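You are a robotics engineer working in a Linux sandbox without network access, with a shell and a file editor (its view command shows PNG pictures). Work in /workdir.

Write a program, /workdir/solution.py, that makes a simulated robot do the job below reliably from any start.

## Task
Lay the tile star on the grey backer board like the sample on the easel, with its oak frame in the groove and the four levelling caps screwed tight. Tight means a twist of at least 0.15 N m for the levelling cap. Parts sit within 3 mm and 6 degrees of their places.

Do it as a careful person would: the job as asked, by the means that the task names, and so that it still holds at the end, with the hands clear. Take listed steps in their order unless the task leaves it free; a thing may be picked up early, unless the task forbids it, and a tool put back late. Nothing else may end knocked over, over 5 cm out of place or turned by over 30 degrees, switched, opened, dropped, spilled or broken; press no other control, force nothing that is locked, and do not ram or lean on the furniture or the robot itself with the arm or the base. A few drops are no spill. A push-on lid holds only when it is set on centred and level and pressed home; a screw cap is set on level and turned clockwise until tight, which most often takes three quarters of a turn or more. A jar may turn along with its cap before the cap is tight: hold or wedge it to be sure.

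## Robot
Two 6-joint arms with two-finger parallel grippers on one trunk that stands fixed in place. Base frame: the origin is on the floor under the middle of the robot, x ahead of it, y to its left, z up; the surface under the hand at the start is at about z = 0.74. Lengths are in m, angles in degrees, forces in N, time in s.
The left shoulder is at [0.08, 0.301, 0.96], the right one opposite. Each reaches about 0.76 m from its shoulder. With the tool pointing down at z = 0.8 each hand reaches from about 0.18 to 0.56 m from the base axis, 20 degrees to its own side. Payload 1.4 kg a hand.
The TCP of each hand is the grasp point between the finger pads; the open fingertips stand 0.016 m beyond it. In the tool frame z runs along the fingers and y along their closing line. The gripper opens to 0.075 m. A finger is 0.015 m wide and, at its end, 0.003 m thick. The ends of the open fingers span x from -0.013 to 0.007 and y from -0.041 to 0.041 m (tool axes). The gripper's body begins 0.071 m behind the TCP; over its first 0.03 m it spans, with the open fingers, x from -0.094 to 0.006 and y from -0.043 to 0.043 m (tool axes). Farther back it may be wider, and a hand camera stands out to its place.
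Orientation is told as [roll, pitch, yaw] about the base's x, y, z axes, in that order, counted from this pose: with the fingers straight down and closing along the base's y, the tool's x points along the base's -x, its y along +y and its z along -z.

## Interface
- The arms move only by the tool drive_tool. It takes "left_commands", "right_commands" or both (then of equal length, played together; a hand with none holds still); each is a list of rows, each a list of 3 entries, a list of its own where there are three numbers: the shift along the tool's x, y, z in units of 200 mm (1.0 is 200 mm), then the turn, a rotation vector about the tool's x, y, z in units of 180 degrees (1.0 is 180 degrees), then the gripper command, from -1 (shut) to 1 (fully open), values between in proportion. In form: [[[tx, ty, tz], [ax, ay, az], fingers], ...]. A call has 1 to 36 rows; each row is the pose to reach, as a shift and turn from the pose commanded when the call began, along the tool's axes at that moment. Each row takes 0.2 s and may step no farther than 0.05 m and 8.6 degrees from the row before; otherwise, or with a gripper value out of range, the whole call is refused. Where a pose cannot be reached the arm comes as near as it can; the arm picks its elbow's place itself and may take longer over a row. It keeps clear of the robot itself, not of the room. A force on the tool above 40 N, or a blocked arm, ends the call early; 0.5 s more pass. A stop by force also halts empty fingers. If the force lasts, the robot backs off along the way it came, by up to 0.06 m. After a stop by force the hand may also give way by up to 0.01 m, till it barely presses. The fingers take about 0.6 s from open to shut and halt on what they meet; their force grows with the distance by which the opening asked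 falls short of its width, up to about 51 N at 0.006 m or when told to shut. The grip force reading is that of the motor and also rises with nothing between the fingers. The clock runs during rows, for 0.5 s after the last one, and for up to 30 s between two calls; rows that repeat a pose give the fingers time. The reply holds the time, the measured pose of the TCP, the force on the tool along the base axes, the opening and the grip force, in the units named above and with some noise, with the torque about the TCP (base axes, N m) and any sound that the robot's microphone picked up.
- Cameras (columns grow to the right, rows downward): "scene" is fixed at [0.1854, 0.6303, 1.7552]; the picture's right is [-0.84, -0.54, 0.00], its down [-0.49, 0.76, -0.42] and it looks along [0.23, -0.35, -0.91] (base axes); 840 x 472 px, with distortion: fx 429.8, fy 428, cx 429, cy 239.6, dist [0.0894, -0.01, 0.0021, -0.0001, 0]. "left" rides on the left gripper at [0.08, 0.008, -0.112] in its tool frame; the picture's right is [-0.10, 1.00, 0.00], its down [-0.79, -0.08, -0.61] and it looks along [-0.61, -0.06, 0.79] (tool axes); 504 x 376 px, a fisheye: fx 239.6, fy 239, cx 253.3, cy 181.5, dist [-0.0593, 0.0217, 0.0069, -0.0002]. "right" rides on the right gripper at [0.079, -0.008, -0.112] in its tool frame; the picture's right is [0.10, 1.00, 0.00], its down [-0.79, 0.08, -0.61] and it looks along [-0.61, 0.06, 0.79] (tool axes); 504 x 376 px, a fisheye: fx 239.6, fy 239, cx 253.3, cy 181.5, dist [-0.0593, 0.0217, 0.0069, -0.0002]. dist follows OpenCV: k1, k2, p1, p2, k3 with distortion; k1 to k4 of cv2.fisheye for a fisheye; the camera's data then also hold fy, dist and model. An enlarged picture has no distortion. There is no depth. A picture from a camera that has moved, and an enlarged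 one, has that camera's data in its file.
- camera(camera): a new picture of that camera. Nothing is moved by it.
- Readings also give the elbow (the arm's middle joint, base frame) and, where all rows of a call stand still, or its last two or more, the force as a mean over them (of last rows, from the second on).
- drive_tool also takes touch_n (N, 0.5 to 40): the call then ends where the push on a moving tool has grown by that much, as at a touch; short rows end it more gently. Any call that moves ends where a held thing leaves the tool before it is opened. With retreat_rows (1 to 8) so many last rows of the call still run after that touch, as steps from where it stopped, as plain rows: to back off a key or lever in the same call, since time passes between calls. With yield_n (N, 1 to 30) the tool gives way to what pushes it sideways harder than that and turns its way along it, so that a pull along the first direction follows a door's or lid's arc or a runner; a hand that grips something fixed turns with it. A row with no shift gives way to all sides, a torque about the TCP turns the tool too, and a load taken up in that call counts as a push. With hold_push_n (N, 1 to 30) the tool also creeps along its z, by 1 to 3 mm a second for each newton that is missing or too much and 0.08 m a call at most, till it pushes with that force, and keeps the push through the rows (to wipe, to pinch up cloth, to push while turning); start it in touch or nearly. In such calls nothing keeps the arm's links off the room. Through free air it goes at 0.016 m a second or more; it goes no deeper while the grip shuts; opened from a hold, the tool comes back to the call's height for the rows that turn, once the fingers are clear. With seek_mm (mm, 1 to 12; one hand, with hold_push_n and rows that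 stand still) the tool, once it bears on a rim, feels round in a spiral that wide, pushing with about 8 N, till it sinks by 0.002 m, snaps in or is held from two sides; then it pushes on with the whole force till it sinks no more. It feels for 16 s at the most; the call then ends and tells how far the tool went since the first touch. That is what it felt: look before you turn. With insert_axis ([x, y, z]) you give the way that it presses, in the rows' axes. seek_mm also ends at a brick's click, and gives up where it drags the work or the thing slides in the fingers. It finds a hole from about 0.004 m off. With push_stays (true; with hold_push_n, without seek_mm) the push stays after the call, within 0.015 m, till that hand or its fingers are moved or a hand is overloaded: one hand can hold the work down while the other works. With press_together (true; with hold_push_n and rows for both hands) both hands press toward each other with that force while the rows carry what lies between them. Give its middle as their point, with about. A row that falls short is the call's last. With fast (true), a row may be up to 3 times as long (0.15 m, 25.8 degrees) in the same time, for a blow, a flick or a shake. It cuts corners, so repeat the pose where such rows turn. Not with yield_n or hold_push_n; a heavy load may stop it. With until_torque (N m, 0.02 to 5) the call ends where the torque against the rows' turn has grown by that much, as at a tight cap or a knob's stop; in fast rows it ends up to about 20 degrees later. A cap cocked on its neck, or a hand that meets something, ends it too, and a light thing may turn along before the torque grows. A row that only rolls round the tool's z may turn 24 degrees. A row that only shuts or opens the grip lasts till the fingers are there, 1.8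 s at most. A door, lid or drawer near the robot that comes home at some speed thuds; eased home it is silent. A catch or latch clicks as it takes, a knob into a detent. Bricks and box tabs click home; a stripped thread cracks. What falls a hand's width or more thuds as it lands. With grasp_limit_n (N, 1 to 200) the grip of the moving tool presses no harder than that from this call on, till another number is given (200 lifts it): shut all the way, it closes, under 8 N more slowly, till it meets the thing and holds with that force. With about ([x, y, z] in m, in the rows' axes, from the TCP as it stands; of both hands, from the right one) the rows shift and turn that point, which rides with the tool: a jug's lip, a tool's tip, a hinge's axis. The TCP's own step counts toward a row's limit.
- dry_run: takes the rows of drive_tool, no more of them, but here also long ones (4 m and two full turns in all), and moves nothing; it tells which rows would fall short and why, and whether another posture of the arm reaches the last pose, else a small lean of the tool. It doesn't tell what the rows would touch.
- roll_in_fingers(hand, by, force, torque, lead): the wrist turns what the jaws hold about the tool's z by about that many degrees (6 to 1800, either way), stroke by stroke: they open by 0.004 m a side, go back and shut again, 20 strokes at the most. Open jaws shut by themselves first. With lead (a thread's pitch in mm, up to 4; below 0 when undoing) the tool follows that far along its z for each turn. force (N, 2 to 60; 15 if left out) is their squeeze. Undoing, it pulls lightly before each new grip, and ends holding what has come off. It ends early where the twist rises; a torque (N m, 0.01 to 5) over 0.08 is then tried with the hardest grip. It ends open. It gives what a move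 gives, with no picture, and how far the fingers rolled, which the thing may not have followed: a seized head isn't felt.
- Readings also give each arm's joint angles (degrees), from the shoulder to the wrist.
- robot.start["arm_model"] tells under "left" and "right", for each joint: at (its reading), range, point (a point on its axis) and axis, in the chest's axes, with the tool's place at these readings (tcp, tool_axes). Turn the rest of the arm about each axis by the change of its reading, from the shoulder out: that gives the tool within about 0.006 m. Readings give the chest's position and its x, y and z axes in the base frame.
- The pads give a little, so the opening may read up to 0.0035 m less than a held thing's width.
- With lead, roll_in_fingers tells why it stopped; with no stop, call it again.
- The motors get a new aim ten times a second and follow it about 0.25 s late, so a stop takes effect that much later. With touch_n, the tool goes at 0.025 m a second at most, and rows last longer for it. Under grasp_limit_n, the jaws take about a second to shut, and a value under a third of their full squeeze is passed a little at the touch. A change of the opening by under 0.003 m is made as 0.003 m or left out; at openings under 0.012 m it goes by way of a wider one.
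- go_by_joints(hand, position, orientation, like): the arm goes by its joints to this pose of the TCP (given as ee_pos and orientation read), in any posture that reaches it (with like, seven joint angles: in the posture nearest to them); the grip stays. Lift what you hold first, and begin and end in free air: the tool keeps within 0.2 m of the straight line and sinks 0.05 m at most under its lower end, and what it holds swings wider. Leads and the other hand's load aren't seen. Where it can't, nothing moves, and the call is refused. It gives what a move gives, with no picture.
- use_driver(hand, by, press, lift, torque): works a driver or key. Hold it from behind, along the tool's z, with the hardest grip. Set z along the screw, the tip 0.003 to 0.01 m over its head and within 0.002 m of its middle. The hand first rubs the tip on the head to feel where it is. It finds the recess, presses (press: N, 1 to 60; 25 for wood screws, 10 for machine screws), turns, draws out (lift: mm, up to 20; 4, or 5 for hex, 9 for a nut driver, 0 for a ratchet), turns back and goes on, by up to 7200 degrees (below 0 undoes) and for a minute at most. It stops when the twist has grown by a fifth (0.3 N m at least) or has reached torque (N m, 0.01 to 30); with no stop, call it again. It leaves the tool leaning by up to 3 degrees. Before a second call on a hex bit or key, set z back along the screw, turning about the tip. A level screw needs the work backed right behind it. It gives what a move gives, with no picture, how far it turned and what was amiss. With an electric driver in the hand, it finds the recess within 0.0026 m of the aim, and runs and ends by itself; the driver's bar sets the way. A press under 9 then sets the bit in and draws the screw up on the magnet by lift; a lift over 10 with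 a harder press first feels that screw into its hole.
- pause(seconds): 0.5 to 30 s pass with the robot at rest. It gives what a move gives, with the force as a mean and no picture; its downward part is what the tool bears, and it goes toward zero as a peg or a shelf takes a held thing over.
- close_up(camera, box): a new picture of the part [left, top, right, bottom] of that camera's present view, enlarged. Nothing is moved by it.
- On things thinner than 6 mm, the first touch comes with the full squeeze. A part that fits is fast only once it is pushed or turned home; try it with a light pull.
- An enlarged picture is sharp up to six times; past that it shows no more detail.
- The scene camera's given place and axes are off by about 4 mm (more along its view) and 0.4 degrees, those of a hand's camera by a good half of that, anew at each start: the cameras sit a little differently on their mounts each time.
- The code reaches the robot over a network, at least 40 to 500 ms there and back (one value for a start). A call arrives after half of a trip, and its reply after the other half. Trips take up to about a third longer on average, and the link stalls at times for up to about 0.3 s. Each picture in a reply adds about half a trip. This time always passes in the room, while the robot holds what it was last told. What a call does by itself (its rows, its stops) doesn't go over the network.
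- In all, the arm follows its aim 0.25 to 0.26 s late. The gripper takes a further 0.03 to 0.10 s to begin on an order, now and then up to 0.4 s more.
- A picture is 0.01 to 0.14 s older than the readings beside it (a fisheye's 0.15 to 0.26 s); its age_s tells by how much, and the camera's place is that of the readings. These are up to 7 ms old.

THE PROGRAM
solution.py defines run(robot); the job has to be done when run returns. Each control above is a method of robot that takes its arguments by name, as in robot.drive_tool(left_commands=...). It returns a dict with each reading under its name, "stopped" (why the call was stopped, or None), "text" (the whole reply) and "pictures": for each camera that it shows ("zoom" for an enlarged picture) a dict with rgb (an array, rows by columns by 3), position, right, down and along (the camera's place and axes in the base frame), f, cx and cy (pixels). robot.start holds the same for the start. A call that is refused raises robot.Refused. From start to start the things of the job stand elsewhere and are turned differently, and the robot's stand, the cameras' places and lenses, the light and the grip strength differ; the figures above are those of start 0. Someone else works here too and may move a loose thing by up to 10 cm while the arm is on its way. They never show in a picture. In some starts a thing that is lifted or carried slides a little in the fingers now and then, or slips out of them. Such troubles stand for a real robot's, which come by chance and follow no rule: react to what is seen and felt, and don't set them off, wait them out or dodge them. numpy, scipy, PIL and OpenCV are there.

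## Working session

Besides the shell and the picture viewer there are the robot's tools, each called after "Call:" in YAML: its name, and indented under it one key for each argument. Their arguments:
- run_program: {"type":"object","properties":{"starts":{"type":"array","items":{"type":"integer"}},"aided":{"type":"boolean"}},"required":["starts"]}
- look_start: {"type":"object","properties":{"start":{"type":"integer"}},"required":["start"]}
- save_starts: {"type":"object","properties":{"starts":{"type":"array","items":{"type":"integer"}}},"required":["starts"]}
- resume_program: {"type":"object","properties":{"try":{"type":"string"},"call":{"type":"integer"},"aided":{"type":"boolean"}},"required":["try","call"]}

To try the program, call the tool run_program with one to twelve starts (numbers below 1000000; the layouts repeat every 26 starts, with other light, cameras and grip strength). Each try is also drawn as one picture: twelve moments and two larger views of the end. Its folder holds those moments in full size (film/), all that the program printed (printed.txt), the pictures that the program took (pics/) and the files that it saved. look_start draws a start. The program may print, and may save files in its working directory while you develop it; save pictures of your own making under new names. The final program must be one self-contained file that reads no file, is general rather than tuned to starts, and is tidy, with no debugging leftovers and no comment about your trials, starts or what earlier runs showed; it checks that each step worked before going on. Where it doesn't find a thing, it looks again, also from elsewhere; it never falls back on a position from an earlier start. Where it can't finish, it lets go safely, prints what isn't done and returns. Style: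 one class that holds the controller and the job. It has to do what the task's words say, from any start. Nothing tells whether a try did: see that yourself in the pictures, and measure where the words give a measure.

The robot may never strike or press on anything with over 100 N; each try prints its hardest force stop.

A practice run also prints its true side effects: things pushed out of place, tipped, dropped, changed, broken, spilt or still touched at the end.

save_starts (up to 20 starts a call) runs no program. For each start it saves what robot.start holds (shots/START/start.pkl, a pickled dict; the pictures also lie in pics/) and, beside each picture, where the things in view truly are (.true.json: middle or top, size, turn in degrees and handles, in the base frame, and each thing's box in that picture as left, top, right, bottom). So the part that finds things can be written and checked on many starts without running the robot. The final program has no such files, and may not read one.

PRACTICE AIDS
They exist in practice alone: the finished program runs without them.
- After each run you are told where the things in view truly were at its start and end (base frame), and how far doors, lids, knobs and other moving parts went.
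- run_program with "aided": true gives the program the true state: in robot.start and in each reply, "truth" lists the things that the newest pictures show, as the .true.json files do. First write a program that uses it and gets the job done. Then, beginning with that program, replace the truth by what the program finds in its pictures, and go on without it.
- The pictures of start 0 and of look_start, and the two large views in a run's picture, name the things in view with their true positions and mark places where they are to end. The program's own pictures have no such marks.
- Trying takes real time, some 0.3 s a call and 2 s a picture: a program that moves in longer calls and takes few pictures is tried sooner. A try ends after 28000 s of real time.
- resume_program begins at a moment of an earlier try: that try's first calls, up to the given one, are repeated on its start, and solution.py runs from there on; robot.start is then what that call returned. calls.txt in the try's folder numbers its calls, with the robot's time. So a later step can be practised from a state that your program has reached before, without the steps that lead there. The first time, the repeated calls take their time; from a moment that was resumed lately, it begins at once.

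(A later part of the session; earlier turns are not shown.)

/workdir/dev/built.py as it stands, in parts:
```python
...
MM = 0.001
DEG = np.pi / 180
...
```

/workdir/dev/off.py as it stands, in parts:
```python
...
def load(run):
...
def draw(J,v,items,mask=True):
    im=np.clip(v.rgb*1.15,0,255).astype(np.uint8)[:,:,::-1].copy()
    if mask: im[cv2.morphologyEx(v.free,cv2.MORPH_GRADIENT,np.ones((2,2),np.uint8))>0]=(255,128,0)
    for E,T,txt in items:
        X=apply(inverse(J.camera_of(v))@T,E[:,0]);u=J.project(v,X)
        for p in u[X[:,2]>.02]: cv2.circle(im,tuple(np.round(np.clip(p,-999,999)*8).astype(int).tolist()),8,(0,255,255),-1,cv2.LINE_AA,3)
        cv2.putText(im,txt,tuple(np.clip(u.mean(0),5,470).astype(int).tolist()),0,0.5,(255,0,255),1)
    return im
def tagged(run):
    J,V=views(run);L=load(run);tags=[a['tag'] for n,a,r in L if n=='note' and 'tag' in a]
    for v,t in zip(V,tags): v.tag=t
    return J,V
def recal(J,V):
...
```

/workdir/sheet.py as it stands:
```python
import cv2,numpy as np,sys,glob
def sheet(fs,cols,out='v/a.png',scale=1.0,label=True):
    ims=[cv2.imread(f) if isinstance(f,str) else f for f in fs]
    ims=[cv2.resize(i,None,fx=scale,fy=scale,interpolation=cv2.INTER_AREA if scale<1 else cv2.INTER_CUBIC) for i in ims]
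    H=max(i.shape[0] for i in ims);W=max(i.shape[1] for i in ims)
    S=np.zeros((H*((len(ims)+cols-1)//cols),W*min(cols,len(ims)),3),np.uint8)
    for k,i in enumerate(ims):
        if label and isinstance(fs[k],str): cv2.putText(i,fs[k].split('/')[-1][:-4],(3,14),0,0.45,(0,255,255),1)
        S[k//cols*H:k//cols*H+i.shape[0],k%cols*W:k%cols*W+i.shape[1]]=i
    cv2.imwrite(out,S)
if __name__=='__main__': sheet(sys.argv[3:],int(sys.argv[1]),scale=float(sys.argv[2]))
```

Call:
run_program:
  starts: [7,8,9,11,12,15,16,18,19,20,23,25]

```text
start 7: the program ran to its end; ended at 109 s after 59 calls; force stops 0; side effects: none; picture: runs/011_start7/film.png
truly, at the start (base frame, m): blue and white tile middle [0.35, -0.082, 0.745], turned -136.0 degrees; green and white tile middle [0.397, -0.346, 0.745], turned -36.0 degrees; oak frame strip middle [0.753, 0.233, 0.752], turned -84.0 degrees; blue and white tile middle [0.366, 0.274, 0.745], turned -153.0 degrees; green and white tile middle [0.471, -0.228, 0.745], turned -161.0 degrees; oak frame strip middle [0.554, -0.277, 0.752], turned -77.0 degrees; blue and white tile middle [0.669, -0.073, 0.745], turned -89.0 degrees; green and white tile middle [0.325, -0.197, 0.745], turned 101.0 degrees; oak frame strip middle [0.621, 0.246, 0.752], turned -86.0 degrees; blue and white tile middle [0.455, 0.455, 0.745], turned -45.0 degrees; green and white tile middle [0.583, -0.488, 0.745], turned -65.0 degrees; oak frame strip middle [0.705, -0.304, 0.752], turned 118.0 degrees; levelling cap middle [0.498, 0.336, 0.751], turned 116.0 degrees; levelling cap middle [0.398, -0.422, 0.751], turned -95.0 degrees; levelling cap middle [0.523, 0.12, 0.751], turned -159.0 degrees; levelling cap middle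 [0.479, -0.378, 0.751], turned -90.0 degrees
truly, at the end (base frame, m): blue and white tile middle [0.35, -0.082, 0.745], turned -136.0 degrees; green and white tile middle [0.397, -0.346, 0.745], turned -36.0 degrees; oak frame strip middle [0.753, 0.233, 0.752], turned -84.0 degrees; blue and white tile middle [0.366, 0.274, 0.745], turned -153.0 degrees; green and white tile middle [0.471, -0.228, 0.745], turned -161.0 degrees; oak frame strip middle [0.554, -0.277, 0.752], turned -77.0 degrees; blue and white tile middle [0.669, -0.073, 0.745], turned -89.0 degrees; green and white tile middle [0.325, -0.197, 0.745], turned 101.0 degrees; oak frame strip middle [0.621, 0.246, 0.752], turned -86.0 degrees; blue and white tile middle [0.455, 0.455, 0.745], turned -45.0 degrees; green and white tile middle [0.583, -0.488, 0.745], turned -65.0 degrees; oak frame strip middle [0.705, -0.304, 0.752], turned 118.0 degrees; levelling cap middle [0.498, 0.336, 0.751], turned 116.0 degrees; levelling cap middle [0.398, -0.422, 0.751], turned -95.0 degrees; levelling cap middle [0.523, 0.12, 0.751], turned -159.0 degrees; levelling cap middle [0.479, -0.378, 0.751], turned -90.0 degrees
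[514.7 -37.6 757. ] 0.25

start 8: the program crashed; ended at 11 s after 10 calls; force stops 0; side effects: none; picture: runs/011_start8/film.png
truly, at the start (base frame, m): blue and white tile middle [0.247, -0.007, 0.745], turned 180.0 degrees; green and white tile middle [0.24, -0.104, 0.745], turned -67.0 degrees; oak frame strip middle [0.44, 0.413, 0.752], turned 83.0 degrees; blue and white tile middle [0.308, 0.282, 0.745], turned 55.0 degrees; green and white tile middle [0.31, -0.359, 0.745], turned -175.0 degrees; oak frame strip middle [0.47, -0.184, 0.752], turned 175.0 degrees; blue and white tile middle [0.284, 0.378, 0.745], turned 152.0 degrees; green and white tile middle [0.528, -0.431, 0.745], turned 165.0 degrees; oak frame strip middle [0.588, 0.341, 0.752], turned 62.0 degrees; blue and white tile middle [0.296, 0.173, 0.745], turned 153.0 degrees; green and white tile middle [0.293, -0.206, 0.745], turned -137.0 degrees; oak frame strip middle [0.566, -0.262, 0.752], turned 8.0 degrees; levelling cap middle [0.562, 0.196, 0.751], turned -152.0 degrees; levelling cap middle [0.418, -0.48, 0.751], turned -148.0 degrees; levelling cap middle [0.369, 0.493, 0.751], turned 23.0 degrees; levelling cap middle [0.228, -0.286, 0.751], turned 138.0 degrees
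truly, at the end (base frame, m): blue and white tile middle [0.247, -0.007, 0.745], turned 180.0 degrees; green and white tile middle [0.24, -0.104, 0.745], turned -67.0 degrees; oak frame strip middle [0.44, 0.413, 0.752], turned 83.0 degrees; blue and white tile middle [0.308, 0.282, 0.745], turned 55.0 degrees; green and white tile middle [0.31, -0.359, 0.745], turned -175.0 degrees; oak frame strip middle [0.47, -0.184, 0.752], turned 175.0 degrees; blue and white tile middle [0.284, 0.378, 0.745], turned 152.0 degrees; green and white tile middle [0.528, -0.431, 0.745], turned 165.0 degrees; oak frame strip middle [0.588, 0.341, 0.752], turned 62.0 degrees; blue and white tile middle [0.296, 0.173, 0.745], turned 153.0 degrees; green and white tile middle [0.293, -0.206, 0.745], turned -137.0 degrees; oak frame strip middle [0.566, -0.262, 0.752], turned 8.0 degrees; levelling cap middle [0.562, 0.196, 0.751], turned -152.0 degrees; levelling cap middle [0.418, -0.48, 0.751], turned -148.0 degrees; levelling cap middle [0.369, 0.493, 0.751], turned 23.0 degrees; levelling cap middle [0.228, -0.286, 0.751], turned 138.0 degrees
Traceback (most recent call last):
  File "solution.py", line 600, in run
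    try: main(rb)
         ~~~~^^^^
  File "solution.py", line 616, in main
    sw(T);v=J.look(h);f=J.fit(v,EDGES['board'],J.board,[2*DEG]*3+[8*MM]*3,reach=10*MM);rb.note(tag='board')
    ~~^^^
  File "solution.py", line 608, in sw
    J.swing(h,[T]);a=J.arms[h];rb.note(h=h,goal=J.motor_joints(h,T),aim=a.aim,q=a.q)
    ~~~~~~~^^^^^^^
  File "solution.py", line 527, in swing
    self.resync(hand)
    ~~~~~~~~~~~^^^^^^
  File "solution.py", line 484, in resync
    self.take_reply(self.robot.go_by_joints(hand=hand, position=aim[:3, 3].tolist(), orientation=angles.tolist()))
                    ~~~~~~~~~~~~~~~~~~~~~~~^^^^^^^^^^^^^^^^^^^^^^^^^^^^^^^^^^^^^^^^^^^^^^^^^^^^^^^^^^^^^^^^^^^^^^
  File "solution.py", line 592, in f
    r=getattr(s.r,n)(**k);s.add(n,k,r);return r
Refused: it found no way there; nothing moved

start 9: the program ran to its end; ended at 109 s after 56 calls; force stops 0; side effects: none; picture: runs/011_start9/film.png
truly, at the start (base frame, m): blue and white tile middle [0.342, -0.082, 0.745], turned -153.0 degrees; green and white tile middle [0.319, -0.187, 0.745], turned -168.0 degrees; oak frame strip middle [0.483, 0.508, 0.752], turned -88.0 degrees; blue and white tile middle [0.386, 0.362, 0.745], turned -10.0 degrees; green and white tile middle [0.446, -0.248, 0.745], turned 69.0 degrees; oak frame strip middle [0.589, -0.297, 0.752], turned 55.0 degrees; blue and white tile middle [0.391, 0.173, 0.745], turned -139.0 degrees; green and white tile middle [0.468, -0.154, 0.745], turned 110.0 degrees; oak frame strip middle [0.642, 0.157, 0.752], turned 180.0 degrees; blue and white tile middle [0.34, 0.02, 0.745], turned -163.0 degrees; green and white tile middle [0.534, -0.511, 0.745], turned 131.0 degrees; oak frame strip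 middle [0.716, -0.219, 0.752], turned -74.0 degrees; levelling cap middle [0.366, 0.275, 0.751], turned -163.0 degrees; levelling cap middle [0.345, -0.484, 0.751], turned -77.0 degrees; levelling cap middle [0.341, 0.454, 0.751], turned 67.0 degrees; levelling cap middle [0.469, -0.361, 0.751], turned -154.0 degrees
truly, at the end (base frame, m): blue and white tile middle [0.342, -0.082, 0.745], turned -153.0 degrees; green and white tile middle [0.319, -0.187, 0.745], turned -168.0 degrees; oak frame strip middle [0.483, 0.508, 0.752], turned -88.0 degrees; blue and white tile middle [0.386, 0.362, 0.745], turned -10.0 degrees; green and white tile middle [0.446, -0.248, 0.745], turned 69.0 degrees; oak frame strip middle [0.589, -0.297, 0.752], turned 55.0 degrees; blue and white tile middle [0.391, 0.173, 0.745], turned -139.0 degrees; green and white tile middle [0.468, -0.154, 0.745], turned 110.0 degrees; oak frame strip middle [0.642, 0.157, 0.752], turned 180.0 degrees; blue and white tile middle [0.34, 0.02, 0.745], turned -163.0 degrees; green and white tile middle [0.534, -0.511, 0.745], turned 131.0 degrees; oak frame strip middle [0.716, -0.219, 0.752], turned -74.0 degrees; levelling cap middle [0.366, 0.275, 0.751], turned -163.0 degrees; levelling cap middle [0.345, -0.484, 0.751], turned -77.0 degrees; levelling cap middle [0.341, 0.454, 0.751], turned 67.0 degrees; levelling cap middle [0.469, -0.361, 0.751], turned -154.0 degrees
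[502.5   7.6 754.6] -0.72

start 11: the program ran to its end; ended at 94 s after 56 calls; force stops 0; side effects: none; picture: runs/011_start11/film.png
truly, at the start (base frame, m): blue and white tile middle [0.396, 0.045, 0.745], turned 141.0 degrees; green and white tile middle [0.403, -0.113, 0.745], turned -86.0 degrees; oak frame strip middle [0.593, 0.279, 0.752], turned -80.0 degrees; blue and white tile middle [0.392, 0.278, 0.745], turned -107.0 degrees; green and white tile middle [0.424, -0.422, 0.745], turned 167.0 degrees; oak frame strip middle [0.529, -0.313, 0.752], turned -84.0 degrees; blue and white tile middle [0.637, 0.453, 0.745], turned -26.0 degrees; green and white tile middle [0.64, -0.202, 0.745], turned -107.0 degrees; oak frame strip middle [0.765, 0.184, 0.752], turned 6.0 degrees; blue and white tile middle [0.469, 0.364, 0.745], turned 94.0 degrees; green and white tile middle [0.727, -0.247, 0.745], turned 21.0 degrees; oak frame strip middle [0.636, -0.369, 0.752], turned 106.0 degrees; levelling cap middle [0.446, 0.132, 0.751], turned 97.0 degrees; levelling cap middle [0.425, -0.245, 0.751], turned 175.0 degrees; levelling cap middle [0.499, 0.233, 0.751], turned -127.0 degrees; levelling cap middle [0.38, -0.301, 0.751], turned -73.0 degrees
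truly, at the end (base frame, m): blue and white tile middle [0.396, 0.045, 0.745], turned 141.0 degrees; green and white tile middle [0.403, -0.113, 0.745], turned -86.0 degrees; oak frame strip middle [0.593, 0.279, 0.752], turned -80.0 degrees; blue and white tile middle [0.392, 0.278, 0.745], turned -107.0 degrees; green and white tile middle [0.424, -0.422, 0.745], turned 167.0 degrees; oak frame strip middle [0.529, -0.313, 0.752], turned -84.0 degrees; blue and white tile middle [0.637, 0.453, 0.745], turned -26.0 degrees; green and white tile middle [0.64, -0.202, 0.745], turned -107.0 degrees; oak frame strip middle [0.765, 0.184, 0.752], turned 6.0 degrees; blue and white tile middle [0.469, 0.364, 0.745], turned 94.0 degrees; green and white tile middle [0.727, -0.247, 0.745], turned 21.0 degrees; oak frame strip middle [0.636, -0.369, 0.752], turned 106.0 degrees; levelling cap middle [0.446, 0.132, 0.751], turned 97.0 degrees; levelling cap middle [0.425, -0.245, 0.751], turned 175.0 degrees; levelling cap middle [0.499, 0.233, 0.751], turned -127.0 degrees; levelling cap middle [0.38, -0.301, 0.751], turned -73.0 degrees
[567.3 -42.8 756.8] -0.24

start 12: the program ran to its end; ended at 89 s after 56 calls; force stops 0; side effects: none; picture: runs/011_start12/film.png
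truly, at the start (base frame, m): blue and white tile middle [0.291, 0.056, 0.745], turned -86.0 degrees; green and white tile middle [0.311, -0.224, 0.745], turned -71.0 degrees; oak frame strip middle [0.592, 0.126, 0.752], turned 129.0 degrees; blue and white tile middle [0.332, 0.424, 0.745], turned -14.0 degrees; green and white tile middle [0.648, -0.356, 0.745], turned -51.0 degrees; oak frame strip middle [0.513, -0.273, 0.752], turned 120.0 degrees; blue and white tile middle [0.298, -0.056, 0.745], turned -24.0 degrees; green and white tile middle [0.638, -0.224, 0.745], turned 93.0 degrees; oak frame strip middle [0.365, 0.151, 0.752], turned 166.0 degrees; blue and white tile middle [0.459, 0.238, 0.745], turned 83.0 degrees; green and white tile middle [0.401, -0.238, 0.745], turned -38.0 degrees; oak frame strip middle [0.489, -0.437, 0.752], turned -30.0 degrees; levelling cap middle [0.356, 0.224, 0.751], turned -63.0 degrees; levelling cap middle [0.362, -0.562, 0.751], turned 163.0 degrees; levelling cap middle [0.664, 0.356, 0.751], turned -34.0 degrees; levelling cap middle [0.309, -0.331, 0.751], turned 146.0 degrees
truly, at the end (base frame, m): blue and white tile middle [0.291, 0.056, 0.745], turned -86.0 degrees; green and white tile middle [0.311, -0.224, 0.745], turned -71.0 degrees; oak frame strip middle [0.592, 0.126, 0.752], turned 129.0 degrees; blue and white tile middle [0.332, 0.424, 0.745], turned -14.0 degrees; green and white tile middle [0.648, -0.356, 0.745], turned -51.0 degrees; oak frame strip middle [0.513, -0.273, 0.752], turned 120.0 degrees; blue and white tile middle [0.298, -0.056, 0.745], turned -24.0 degrees; green and white tile middle [0.638, -0.224, 0.745], turned 93.0 degrees; oak frame strip middle [0.365, 0.151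, 0.752], turned 166.0 degrees; blue and white tile middle [0.459, 0.238, 0.745], turned 83.0 degrees; green and white tile middle [0.401, -0.238, 0.745], turned -38.0 degrees; oak frame strip middle [0.489, -0.437, 0.752], turned -30.0 degrees; levelling cap middle [0.356, 0.224, 0.751], turned -63.0 degrees; levelling cap middle [0.362, -0.562, 0.751], turned 163.0 degrees; levelling cap middle [0.664, 0.356, 0.751], turned -34.0 degrees; levelling cap middle [0.309, -0.331, 0.751], turned 146.0 degrees
[458.4 -40.6 757. ] 0.11

start 15: the program crashed; ended at 8 s after 7 calls; force stops 0; side effects: none; picture: runs/011_start15/film.png
truly, at the start (base frame, m): blue and white tile middle [0.289, -0.073, 0.745], turned -152.0 degrees; green and white tile middle [0.481, -0.255, 0.745], turned 0.0 degrees; oak frame strip middle [0.458, 0.221, 0.752], turned -126.0 degrees; blue and white tile middle [0.485, 0.369, 0.745], turned 80.0 degrees; green and white tile middle [0.284, -0.407, 0.745], turned -88.0 degrees; oak frame strip middle [0.474, -0.608, 0.752], turned -159.0 degrees; blue and white tile middle [0.336, 0.065, 0.745], turned -3.0 degrees; green and white tile middle [0.564, -0.351, 0.745], turned 111.0 degrees; oak frame strip middle [0.697, 0.128, 0.752], turned 140.0 degrees; blue and white tile middle [0.429, 0.078, 0.745], turned 2.0 degrees; green and white tile middle [0.451, -0.389, 0.745], turned -21.0 degrees; oak frame strip middle [0.375, -0.318, 0.752], turned 85.0 degrees; levelling cap middle [0.34, 0.194, 0.751], turned -90.0 degrees; levelling cap middle [0.507, -0.471, 0.751], turned 175.0 degrees; levelling cap middle [0.267, 0.293, 0.751], turned -5.0 degrees; levelling cap middle [0.308, -0.331, 0.751], turned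 -62.0 degrees
truly, at the end (base frame, m): blue and white tile middle [0.289, -0.073, 0.745], turned -152.0 degrees; green and white tile middle [0.481, -0.255, 0.745], turned 0.0 degrees; oak frame strip middle [0.458, 0.221, 0.752], turned -126.0 degrees; blue and white tile middle [0.485, 0.369, 0.745], turned 80.0 degrees; green and white tile middle [0.284, -0.407, 0.745], turned -88.0 degrees; oak frame strip middle [0.474, -0.608, 0.752], turned -159.0 degrees; blue and white tile middle [0.336, 0.065, 0.745], turned -3.0 degrees; green and white tile middle [0.564, -0.351, 0.745], turned 111.0 degrees; oak frame strip middle [0.697, 0.128, 0.752], turned 140.0 degrees; blue and white tile middle [0.429, 0.078, 0.745], turned 2.0 degrees; green and white tile middle [0.451, -0.389, 0.745], turned -21.0 degrees; oak frame strip middle [0.375, -0.318, 0.752], turned 85.0 degrees; levelling cap middle [0.34, 0.194, 0.751], turned -90.0 degrees; levelling cap middle [0.507, -0.471, 0.751], turned 175.0 degrees; levelling cap middle [0.267, 0.293, 0.751], turned -5.0 degrees; levelling cap middle [0.308, -0.331, 0.751], turned -62.0 degrees
Traceback (most recent call last):
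  File "solution.py", line 600, in run
    try: main(rb)
         ~~~~^^^^
  File "solution.py", line 616, in main
    sw(T);v=J.look(h);f=J.fit(v,EDGES['board'],J.board,[2*DEG]*3+[8*MM]*3,reach=10*MM);rb.note(tag='board')
    ~~^^^
  File "solution.py", line 608, in sw
    J.swing(h,[T]);a=J.arms[h];rb.note(h=h,goal=J.motor_joints(h,T),aim=a.aim,q=a.q)
    ~~~~~~~^^^^^^^
  File "solution.py", line 527, in swing
    self.resync(hand)
    ~~~~~~~~~~~^^^^^^
  File "solution.py", line 484, in resync
    self.take_reply(self.robot.go_by_joints(hand=hand, position=aim[:3, 3].tolist(), orientation=angles.tolist()))
                    ~~~~~~~~~~~~~~~~~~~~~~~^^^^^^^^^^^^^^^^^^^^^^^^^^^^^^^^^^^^^^^^^^^^^^^^^^^^^^^^^^^^^^^^^^^^^^
  File "solution.py", line 592, in f
    r=getattr(s.r,n)(**k);s.add(n,k,r);return r
Refused: it found no way there; nothing moved

start 16: the program ran to its end; ended at 81 s after 56 calls; force stops 0; side effects: none; picture: runs/011_start16/film.png
truly, at the start (base frame, m): blue and white tile middle [0.362, 0.145, 0.745], turned -126.0 degrees; green and white tile middle [0.412, -0.16, 0.745], turned -95.0 degrees; oak frame strip middle [0.552, 0.236, 0.752], turned -74.0 degrees; blue and white tile middle [0.35, -0.019, 0.745], turned 138.0 degrees; green and white tile middle [0.419, -0.263, 0.745], turned 116.0 degrees; oak frame strip middle [0.574, -0.443, 0.752], turned 92.0 degrees; blue and white tile middle [0.389, 0.331, 0.745], turned -135.0 degrees; green and white tile middle [0.409, -0.361, 0.745], turned 106.0 degrees; oak frame strip middle [0.609, 0.273, 0.752], turned -89.0 degrees; blue and white tile middle [0.428, 0.233, 0.745], turned 11.0 degrees; green and white tile middle [0.384, -0.471, 0.745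], turned -60.0 degrees; oak frame strip middle [0.604, -0.22, 0.752], turned 80.0 degrees; levelling cap middle [0.669, 0.385, 0.751], turned -68.0 degrees; levelling cap middle [0.332, -0.108, 0.751], turned 136.0 degrees; levelling cap middle [0.66, 0.119, 0.751], turned 158.0 degrees; levelling cap middle [0.464, -0.467, 0.751], turned 15.0 degrees
truly, at the end (base frame, m): blue and white tile middle [0.362, 0.145, 0.745], turned -126.0 degrees; green and white tile middle [0.412, -0.16, 0.745], turned -95.0 degrees; oak frame strip middle [0.552, 0.236, 0.752], turned -74.0 degrees; blue and white tile middle [0.35, -0.019, 0.745], turned 138.0 degrees; green and white tile middle [0.419, -0.263, 0.745], turned 116.0 degrees; oak frame strip middle [0.574, -0.443, 0.752], turned 92.0 degrees; blue and white tile middle [0.389, 0.331, 0.745], turned -135.0 degrees; green and white tile middle [0.409, -0.361, 0.745], turned 106.0 degrees; oak frame strip middle [0.609, 0.273, 0.752], turned -89.0 degrees; blue and white tile middle [0.428, 0.233, 0.745], turned 11.0 degrees; green and white tile middle [0.384, -0.471, 0.745], turned -60.0 degrees; oak frame strip middle [0.604, -0.22, 0.752], turned 80.0 degrees; levelling cap middle [0.669, 0.385, 0.751], turned -68.0 degrees; levelling cap middle [0.332, -0.108, 0.751], turned 136.0 degrees; levelling cap middle [0.66, 0.119, 0.751], turned 158.0 degrees; levelling cap middle [0.464, -0.467, 0.751], turned 15.0 degrees
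[507.1  14.  756.1] 0.55

start 18: the program ran to its end; ended at 83 s after 56 calls; force stops 0; side effects: none; picture: runs/011_start18/film.png
truly, at the start (base frame, m): blue and white tile middle [0.414, -0.234, 0.745], turned -52.0 degrees; green and white tile middle [0.306, -0.552, 0.745], turned -142.0 degrees; oak frame strip middle [0.282, 0.305, 0.752], turned 85.0 degrees; blue and white tile middle [0.377, 0.228, 0.745], turned -107.0 degrees; green and white tile middle [0.523, -0.509, 0.745], turned -163.0 degrees; oak frame strip middle [0.5, -0.304, 0.752], turned -97.0 degrees; blue and white tile middle [0.451, 0.126, 0.745], turned -141.0 degrees; green and white tile middle [0.63, -0.216, 0.745], turned 73.0 degrees; oak frame strip middle [0.611, 0.103, 0.752], turned -82.0 degrees; blue and white tile middle [0.338, 0.463, 0.745], turned 108.0 degrees; green and white tile middle [0.422, -0.332, 0.745], turned 85.0 degrees; oak frame strip middle [0.737, -0.335, 0.752], turned 30.0 degrees; levelling cap middle [0.48, 0.307, 0.751], turned 85.0 degrees; levelling cap middle [0.321, -0.183, 0.751], turned -111.0 degrees; levelling cap middle [0.366, 0.329, 0.751], turned 10.0 degrees; levelling cap middle [0.325, -0.3, 0.751], turned 170.0 degrees
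truly, at the end (base frame, m): blue and white tile middle [0.414, -0.234, 0.745], turned -52.0 degrees; green and white tile middle [0.306, -0.552, 0.745], turned -142.0 degrees; oak frame strip middle [0.282, 0.305, 0.752], turned 85.0 degrees; blue and white tile middle [0.377, 0.228, 0.745], turned -107.0 degrees; green and white tile middle [0.523, -0.509, 0.745], turned -163.0 degrees; oak frame strip middle [0.5, -0.304, 0.752], turned -97.0 degrees; blue and white tile middle [0.451, 0.126, 0.745], turned -141.0 degrees; green and white tile middle [0.63, -0.216, 0.745], turned 73.0 degrees; oak frame strip middle [0.611, 0.103, 0.752], turned -82.0 degrees; blue and white tile middle [0.338, 0.463, 0.745], turned 108.0 degrees; green and white tile middle [0.422, -0.332, 0.745], turned 85.0 degrees; oak frame strip middle [0.737, -0.335, 0.752], turned 30.0 degrees; levelling cap middle [0.321, -0.183, 0.751], turned -111.0 degrees; levelling cap middle [0.366, 0.329, 0.751], turned 10.0 degrees; levelling cap middle [0.325, -0.3, 0.751], turned 170.0 degrees
[469.6 -27.9 756.4] 1.54

start 19: the program crashed; ended at 12 s after 10 calls; force stops 0; side effects: none; picture: runs/011_start19/film.png
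truly, at the start (base frame, m): blue and white tile middle [0.312, 0.236, 0.745], turned -130.0 degrees; green and white tile middle [0.562, -0.212, 0.745], turned -5.0 degrees; oak frame strip middle [0.455, 0.331, 0.752], turned -70.0 degrees; blue and white tile middle [0.556, 0.489, 0.745], turned 71.0 degrees; green and white tile middle [0.368, -0.258, 0.745], turned 86.0 degrees; oak frame strip middle [0.488, -0.261, 0.752], turned 89.0 degrees; blue and white tile middle [0.241, 0.047, 0.745], turned -8.0 degrees; green and white tile middle [0.401, -0.156, 0.745], turned 176.0 degrees; oak frame strip middle [0.552, 0.347, 0.752], turned -70.0 degrees; blue and white tile middle [0.27, 0.383, 0.745], turned 66.0 degrees; green and white tile middle [0.244, -0.05, 0.745], turned 134.0 degrees; oak frame strip middle [0.6, 0.017, 0.752], turned -92.0 degrees; levelling cap middle [0.347, 0.473, 0.751], turned -73.0 degrees; levelling cap middle [0.327, -0.13, 0.751], turned -88.0 degrees; levelling cap middle [0.408, 0.204, 0.751], turned -101.0 degrees; levelling cap middle [0.297, -0.391, 0.751], turned 49.0 degrees
truly, at the end (base frame, m): blue and white tile middle [0.312, 0.236, 0.745], turned -130.0 degrees; green and white tile middle [0.562, -0.212, 0.745], turned -5.0 degrees; oak frame strip middle [0.455, 0.331, 0.752], turned -70.0 degrees; blue and white tile middle [0.556, 0.489, 0.745], turned 71.0 degrees; green and white tile middle [0.368, -0.258, 0.745], turned 86.0 degrees; oak frame strip middle [0.488, -0.261, 0.752], turned 89.0 degrees; blue and white tile middle [0.241, 0.047, 0.745], turned -8.0 degrees; green and white tile middle [0.401, -0.156, 0.745], turned 176.0 degrees; oak frame strip middle [0.552, 0.347, 0.752],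 turned -70.0 degrees; blue and white tile middle [0.27, 0.383, 0.745], turned 66.0 degrees; green and white tile middle [0.244, -0.05, 0.745], turned 134.0 degrees; oak frame strip middle [0.6, 0.017, 0.752], turned -92.0 degrees; levelling cap middle [0.347, 0.473, 0.751], turned -73.0 degrees; levelling cap middle [0.327, -0.13, 0.751], turned -88.0 degrees; levelling cap middle [0.408, 0.204, 0.751], turned -101.0 degrees; levelling cap middle [0.297, -0.391, 0.751], turned 49.0 degrees
Traceback (most recent call last):
  File "solution.py", line 600, in run
    try: main(rb)
         ~~~~^^^^
  File "solution.py", line 616, in main
    sw(T);v=J.look(h);f=J.fit(v,EDGES['board'],J.board,[2*DEG]*3+[8*MM]*3,reach=10*MM);rb.note(tag='board')
    ~~^^^
  File "solution.py", line 608, in sw
    J.swing(h,[T]);a=J.arms[h];rb.note(h=h,goal=J.motor_joints(h,T),aim=a.aim,q=a.q)
    ~~~~~~~^^^^^^^
  File "solution.py", line 527, in swing
    self.resync(hand)
    ~~~~~~~~~~~^^^^^^
  File "solution.py", line 484, in resync
    self.take_reply(self.robot.go_by_joints(hand=hand, position=aim[:3, 3].tolist(), orientation=angles.tolist()))
                    ~~~~~~~~~~~~~~~~~~~~~~~^^^^^^^^^^^^^^^^^^^^^^^^^^^^^^^^^^^^^^^^^^^^^^^^^^^^^^^^^^^^^^^^^^^^^^
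  File "solution.py", line 592, in f
    r=getattr(s.r,n)(**k);s.add(n,k,r);return r
Refused: it found no way there; nothing moved

start 20: the program ran to its end; ended at 83 s after 56 calls; force stops 0; side effects: none; picture: runs/011_start20/film.png
truly, at the start (base frame, m): blue and white tile middle [0.287, 0.056, 0.745], turned 93.0 degrees; green and white tile middle [0.356, -0.194, 0.745], turned -29.0 degrees; oak frame strip middle [0.663, 0.214, 0.752], turned 60.0 degrees; blue and white tile middle [0.483, 0.232, 0.745], turned 132.0 degrees; green and white tile middle [0.35, -0.32, 0.745], turned 83.0 degrees; oak frame strip middle [0.549, -0.45, 0.752], turned -63.0 degrees; blue and white tile middle [0.284, -0.026, 0.745], turned 172.0 degrees; green and white tile middle [0.646, -0.199, 0.745], turned 98.0 degrees; oak frame strip middle [0.557, 0.327, 0.752], turned 95.0 degrees; blue and white tile middle [0.345, 0.443, 0.745], turned -62.0 degrees; green and white tile middle [0.401, -0.43, 0.745], turned 166.0 degrees; oak frame strip middle [0.559, -0.291, 0.752], turned -18.0 degrees; levelling cap middle [0.322, 0.311, 0.751], turned 103.0 degrees; levelling cap middle [0.257, -0.282, 0.751], turned -140.0 degrees; levelling cap middle [0.402, 0.156, 0.751], turned 124.0 degrees; levelling cap middle [0.274, -0.122, 0.751], turned 22.0 degrees
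truly, at the end (base frame, m): blue and white tile middle [0.287, 0.056, 0.745], turned 93.0 degrees; green and white tile middle [0.356, -0.194, 0.745], turned -29.0 degrees; oak frame strip middle [0.663, 0.214, 0.752], turned 60.0 degrees; blue and white tile middle [0.483, 0.232, 0.745], turned 132.0 degrees; green and white tile middle [0.35, -0.32, 0.745], turned 83.0 degrees; oak frame strip middle [0.549, -0.45, 0.752], turned -63.0 degrees; blue and white tile middle [0.284, -0.026, 0.745], turned 172.0 degrees; green and white tile middle [0.646, -0.199, 0.745], turned 98.0 degrees; oak frame strip middle [0.557, 0.327, 0.752], turned 95.0 degrees; blue and white tile middle [0.345, 0.443, 0.745], turned -62.0 degrees; green and white tile middle [0.401, -0.43, 0.745], turned 166.0 degrees; oak frame strip middle [0.559, -0.291, 0.752], turned -18.0 degrees; levelling cap middle [0.322, 0.311, 0.751], turned 103.0 degrees; levelling cap middle [0.257, -0.282, 0.751], turned -140.0 degrees; levelling cap middle [0.402, 0.156, 0.751], turned 124.0 degrees; levelling cap middle [0.274, -0.122, 0.751], turned 22.0 degrees
[464.6   5.5 755.9] -0.51

start 23: the program ran to its end; ended at 86 s after 56 calls; force stops 0; side effects: none; picture: runs/011_start23/film.png
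truly, at the start (base frame, m): blue and white tile middle [0.297, -0.101, 0.745], turned 30.0 degrees; green and white tile middle [0.391, -0.39, 0.745], turned 110.0 degrees; oak frame strip middle [0.495, 0.159, 0.752], turned -81.0 degrees; blue and white tile middle [0.306, 0.016, 0.745], turned -11.0 degrees; green and white tile middle [0.293, -0.437, 0.745], turned -87.0 degrees; oak frame strip middle [0.505, -0.483, 0.752], turned 93.0 degrees; blue and white tile middle [0.382, 0.181, 0.745], turned 162.0 degrees; green and white tile middle [0.357, -0.296, 0.745], turned 75.0 degrees; oak frame strip middle [0.568, 0.198, 0.752], turned -92.0 degrees; blue and white tile middle [0.366, 0.366, 0.745], turned -47.0 degrees; green and white tile middle [0.407, -0.539, 0.745], turned -118.0 degrees; oak frame strip middle [0.609, -0.277, 0.752], turned 167.0 degrees; levelling cap middle [0.293, 0.286, 0.751], turned 113.0 degrees; levelling cap middle [0.445, -0.307, 0.751], turned -126.0 degrees; levelling cap middle [0.652, 0.196, 0.751], turned 97.0 degrees; levelling cap middle [0.409, -0.466, 0.751], turned 168.0 degrees
truly, at the end (base frame, m): blue and white tile middle [0.297, -0.101, 0.745], turned 30.0 degrees; green and white tile middle [0.391, -0.39, 0.745], turned 110.0 degrees; oak frame strip middle [0.495, 0.159, 0.752], turned -81.0 degrees; blue and white tile middle [0.306, 0.016, 0.745], turned -11.0 degrees; green and white tile middle [0.293, -0.437, 0.745], turned -87.0 degrees; oak frame strip middle [0.505, -0.483, 0.752], turned 93.0 degrees; blue and white tile middle [0.382, 0.181, 0.745], turned 162.0 degrees; green and white tile middle [0.357, -0.296, 0.745], turned 75.0 degrees; oak frame strip middle [0.568, 0.198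, 0.752], turned -92.0 degrees; blue and white tile middle [0.366, 0.366, 0.745], turned -47.0 degrees; green and white tile middle [0.407, -0.539, 0.745], turned -118.0 degrees; oak frame strip middle [0.609, -0.277, 0.752], turned 167.0 degrees; levelling cap middle [0.293, 0.286, 0.751], turned 113.0 degrees; levelling cap middle [0.445, -0.307, 0.751], turned -126.0 degrees; levelling cap middle [0.652, 0.196, 0.751], turned 97.0 degrees; levelling cap middle [0.409, -0.466, 0.751], turned 168.0 degrees
left [0.82 0.92 0.9  0.9  0.91 0.81 0.78] [2.  1.3 0.3 1.  1.2 0.7 0.8]
right [0.95 0.94 0.94 0.92 0.95 0.95 0.96] [0.6 0.5 0.6 0.4 0.2 0.3 0.3]
[463.9 -85.2 756.9] 0.65

start 25: the program ran to its end; ended at 86 s after 62 calls; force stops 0; side effects: none; picture: runs/011_start25/film.png
truly, at the start (base frame, m): blue and white tile middle [0.449, 0.198, 0.745], turned 174.0 degrees; green and white tile middle [0.303, -0.007, 0.745], turned 19.0 degrees; oak frame strip middle [0.505, 0.23, 0.752], turned -90.0 degrees; blue and white tile middle [0.534, 0.428, 0.745], turned -33.0 degrees; green and white tile middle [0.293, -0.245, 0.745], turned -75.0 degrees; oak frame strip middle [0.561, -0.381, 0.752], turned -148.0 degrees; blue and white tile middle [0.56, 0.261, 0.745], turned 88.0 degrees; green and white tile middle [0.284, -0.118, 0.745], turned -72.0 degrees; oak frame strip middle [0.306, 0.189, 0.752], turned 45.0 degrees; blue and white tile middle [0.645, 0.136, 0.745], turned 26.0 degrees; green and white tile middle [0.384, -0.259, 0.745], turned -161.0 degrees; oak frame strip middle [0.611, -0.218, 0.752], turned 154.0 degrees; levelling cap middle [0.42, 0.306, 0.751], turned -54.0 degrees; levelling cap middle [0.316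, -0.346, 0.751], turned -98.0 degrees; levelling cap middle [0.401, 0.381, 0.751], turned 101.0 degrees; levelling cap middle [0.388, -0.344, 0.751], turned 112.0 degrees
truly, at the end (base frame, m): blue and white tile middle [0.449, 0.198, 0.745], turned 174.0 degrees; green and white tile middle [0.303, -0.007, 0.745], turned 19.0 degrees; oak frame strip middle [0.505, 0.23, 0.752], turned -90.0 degrees; blue and white tile middle [0.534, 0.428, 0.745], turned -33.0 degrees; green and white tile middle [0.293, -0.245, 0.745], turned -75.0 degrees; oak frame strip middle [0.561, -0.381, 0.752], turned -148.0 degrees; blue and white tile middle [0.56, 0.261, 0.745], turned 88.0 degrees; green and white tile middle [0.284, -0.118, 0.745], turned -72.0 degrees; oak frame strip middle [0.306, 0.189, 0.752], turned 45.0 degrees; blue and white tile middle [0.645, 0.136, 0.745], turned 26.0 degrees; green and white tile middle [0.384, -0.259, 0.745], turned -161.0 degrees; oak frame strip middle [0.611, -0.218, 0.752], turned 154.0 degrees; levelling cap middle [0.42, 0.306, 0.751], turned -54.0 degrees; levelling cap middle [0.316, -0.346, 0.751], turned -98.0 degrees; levelling cap middle [0.401, 0.381, 0.751], turned 101.0 degrees; levelling cap middle [0.388, -0.344, 0.751], turned 112.0 degrees
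[463.8 -38.2 757.2] 0.08
```

```bash
cd /workdir && cat > t4.py <<'E'
from dev.off import *
for s in (7,8,15,19,25):
    L=load(f'011_start{s}')
    for i,(n,a,r) in enumerate(L):
        if n in('drive_tool','go_by_joints'):
            x=[l for l in r['text'].split('\n') if not l.startswith(('left_','right_','chest','time','left joints','right joints'))]
            if x and n=='drive_tool': print(s,i,n,x,r['left_ee_pos'],r['right_ee_pos'],r['left_joint angles'],r['right_joint angles'])
E
OMP_NUM_THREADS=1 python3 t4.py | cut -c1-500
```

```text
7 7 drive_tool ['left hand out of reach, approached as far as the arm can: row 5 (row 5: the arm would meet the other arm; short by 0.018 m and 5.0 degrees)'] [0.4491, 0.0192, 0.925] [0.319, -0.0998, 0.968] [36.3, 47.9, 0.0, 48.6, 70.6, 96.6, 20.6] [33.6, 20.2, 0.0, 83.4, 76.4, 90.2, 33.4]
7 16 drive_tool ['left hand out of reach, approached as far as the arm can: row 8 (row 8: the arm would meet the other arm; short by 0.002 m and 3.0 degrees)'] [0.4385, -0.0159, 0.8568] [0.319, -0.0999, 0.968] [41.0, 39.5, 0.0, 80.5, 36.2, 101.2, 30.8] [33.6, 20.2, 0.0, 83.4, 76.4, 90.2, 33.4]
7 21 drive_tool ['left hand out of reach, approached as far as the arm can: row 2 (row 2: the arm would meet the other arm; short by 0.004 m and 3.0 degrees)'] [0.4402, -0.0142, 0.8561] [0.319, -0.0999, 0.968] [40.7, 40.6, 0.0, 78.5, 38.1, 100.6, 28.6] [33.6, 20.2, 0.0, 83.4, 76.4, 90.2, 33.4]
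8 7 drive_tool ['left hand out of reach, approached as far as the arm can: row 5 (row 5: the arm would meet the other arm; short by 0.005 m and 1.0 degrees)'] [0.4253, 0.044, 0.9377] [0.2683, -0.0481, 0.9687] [35.2, 42.5, 0.0, 55.1, 73.1, 94.2, 14.1] [44.9, 18.6, 0.0, 85.5, 75.8, 89.8, 44.7]
8 12 drive_tool ['left hand out of reach, approached as far as the arm can: row 5 (row 5: the arm would meet the other arm; short by 0.015 m and 6.0 degrees)'] [0.4126, 0.0406, 0.9049] [0.2683, -0.0481, 0.9687] [34.8, 35.6, 0.0, 74.1, 58.2, 93.2, 29.1] [44.9, 18.6, 0.0, 85.5, 75.8, 89.8, 44.7]
15 7 drive_tool ['left hand out of reach, approached as far as the arm can: row 5 (row 5: the arm would meet the other arm; short by 0.015 m and 2.0 degrees)'] [0.4226, -0.0105, 0.9163] [0.308, -0.1257, 0.9681] [41.3, 48.6, 0.0, 49.2, 70.6, 98.1, 22.9] [30.7, 15.0, 0.0, 90.3, 74.7, 89.7, 30.5]
19 7 drive_tool ['left hand out of reach, approached as far as the arm can: row 4 (row 4: the arm would meet the other arm; short by 0.007 m and 2.0 degrees)'] [0.4471, 0.0627, 0.9466] [0.2716, 0.0027, 0.9687] [31.5, 47.3, 0.0, 44.7, 79.4, 91.5, 5.9] [49.7, 28.1, 0.0, 72.1, 79.8, 89.5, 49.4]
19 12 drive_tool ['left hand out of reach, approached as far as the arm can: row 4 (row 4: the arm would meet the other arm; short by 0.005 m and 3.0 degrees)'] [0.4421, 0.0636, 0.9337] [0.2715, 0.0027, 0.9687] [30.7, 42.6, 0.0, 55.8, 71.6, 90.7, 14.0] [49.7, 28.1, 0.0, 72.1, 79.8, 89.5, 49.4]
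25 7 drive_tool ['left hand out of reach, approached as far as the arm can: row 4 (row 4: the arm would meet the other arm; short by 0.003 m and 1.0 degrees)'] [0.4375, 0.0226, 0.9267] [0.2673, -0.0563, 0.9681] [36.5, 48.2, 0.0, 47.4, 74.0, 95.0, 17.1] [44.2, 17.2, 0.0, 87.4, 75.4, 90.2, 44.0]
25 12 drive_tool ['left hand out of reach, approached as far as the arm can: row 2 (row 2: the arm would meet the other arm; short by 0.011 m and 5.0 degrees)'] [0.4369, 0.0213, 0.9256] [0.2673, -0.0563, 0.968] [36.5, 48.0, 0.0, 48.2, 73.4, 94.7, 18.1] [44.2, 17.2, 0.0, 87.4, 75.4, 90.2, 44.0]
25 17 drive_tool ['left hand out of reach, approached as far as the arm can: row 1 (row 1: the arm would meet the other arm; short by 0.003 m and 2.0 degrees)'] [0.4374, 0.0219, 0.9249] [0.2673, -0.0563, 0.9681] [36.4, 48.0, 0.0, 48.3, 73.3, 94.7, 18.0] [44.2, 17.2, 0.0, 87.4, 75.4, 90.2, 44.0]
25 22 drive_tool ['left hand out of reach, approached as far as the arm can: row 1 (row 1: the arm would meet the other arm; short by 0.005 m and 3.0 degrees)'] [0.4373, 0.0218, 0.925] [0.2673, -0.0563, 0.9681] [36.5, 48.0, 0.0, 48.3, 73.3, 94.7, 17.8] [44.2, 17.2, 0.0, 87.4, 75.4, 90.2, 44.0]
25 27 drive_tool ['left hand out of reach, approached as far as the arm can: row 1 (row 1: the arm would meet the other arm; short by 0.004 m and 2.0 degrees)'] [0.4368, 0.0214, 0.9231] [0.2673, -0.0563, 0.9681] [36.6, 47.9, 0.0, 48.9, 72.8, 94.7, 17.2] [44.2, 17.2, 0.0, 87.4, 75.4, 90.2, 44.0]
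25 38 drive_tool ['left hand out of reach, approached as far as the arm can: row 5 (row 5: the arm would meet the other arm; short by 0.005 m and 2.0 degrees)'] [0.4573, 0.0022, 0.8727] [0.2673, -0.0563, 0.9681] [35.6, 41.1, 0.0, 73.7, 41.7, 86.9, 2.8] [44.2, 17.2, 0.0, 87.4, 75.4, 90.2, 44.0]
```

```bash
cd /workdir
cat > t5.py <<'E'
from dev.off import *
D={}
for s in (7,9,11,12,16,18,20,23):
    J,V=tagged(f'011_start{s}');recal(J,V);J.robot=None
    D[s]=(J,[v for v in V if v.tag in('finger','easel','survey')])
    print(s,[((a.error[6:9]/DEG).round(1),(a.error[9:12]/MM).round(1)) for a in J.arms.values()])
    for v in D[s][1]: v.rgb=v.rgb.astype(np.float16)
pickle.dump(D,open('v/D.pkl','wb'))
ims=[]
for s in (9,11):
    J,V=D[s]
    for v in V: v.rgb=v.rgb.astype(np.float32)
    ims+=[draw(J,v,[]) for v in V if v.tag=='finger'][:2]+[draw(J,v,[]) for v in V if v.tag=='easel'][:1]
sheet(ims,3,scale=1.1)
E
OMP_NUM_THREADS=1 python3 t5.py
cat >> dev/off.py <<'E'
def dataset():
    D=pickle.load(open('/workdir/v/D.pkl','rb'))
    for J,V in D.values():
        for v in V: v.rgb=v.rgb.astype(np.float32)
    return D
E
```

```text
7 [(array([0. , 0.1, 0. ]), array([ 0.6, -1.3,  0.4])), (array([-0. , -0.2,  0. ]), array([-3.6,  0.8,  2.1]))]
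9 [(array([-0.3, -0.1,  0. ]), array([ 4. ,  1.4, -2.2])), (array([-0., -0., -0.]), array([ 0.2,  1. , -1. ]))]
11 [(array([-0.3, -0.1, -0. ]), array([-0.7, -1.3, -3.6])), (array([-0.1,  0.1, -0. ]), array([ 0. ,  0.6, -0.9]))]
12 [(array([0.1, 0.2, 0. ]), array([-2.3,  0.3,  4.2])), (array([-0.1,  0.1, -0. ]), array([ 3.7,  0.7, -5.2]))]
16 [(array([ 0.2, -0.3,  0.1]), array([ 2.5, -2.7, -2.2])), (array([-0.3, -0. , -0. ]), array([ 1.6,  1.1, -2.1]))]
18 [(array([ 0.1, -0.1, -0. ]), array([-0.5,  0.2, -0.3])), (array([-0.1, -0.1,  0. ]), array([ 1.3,  0.7, -2.4]))]
20 [(array([ 0.1, -0.1,  0. ]), array([ 2.1,  0.2, -3.7])), (array([0.1, 0.1, 0. ]), array([ 2.1, -0.4, -1.2]))]
23 [(array([-0. , -0.1,  0. ]), array([-1.2, -3.1, -1.8])), (array([ 0.1, -0.1,  0. ]), array([ 2.1, -0.6, -4.3]))]
```

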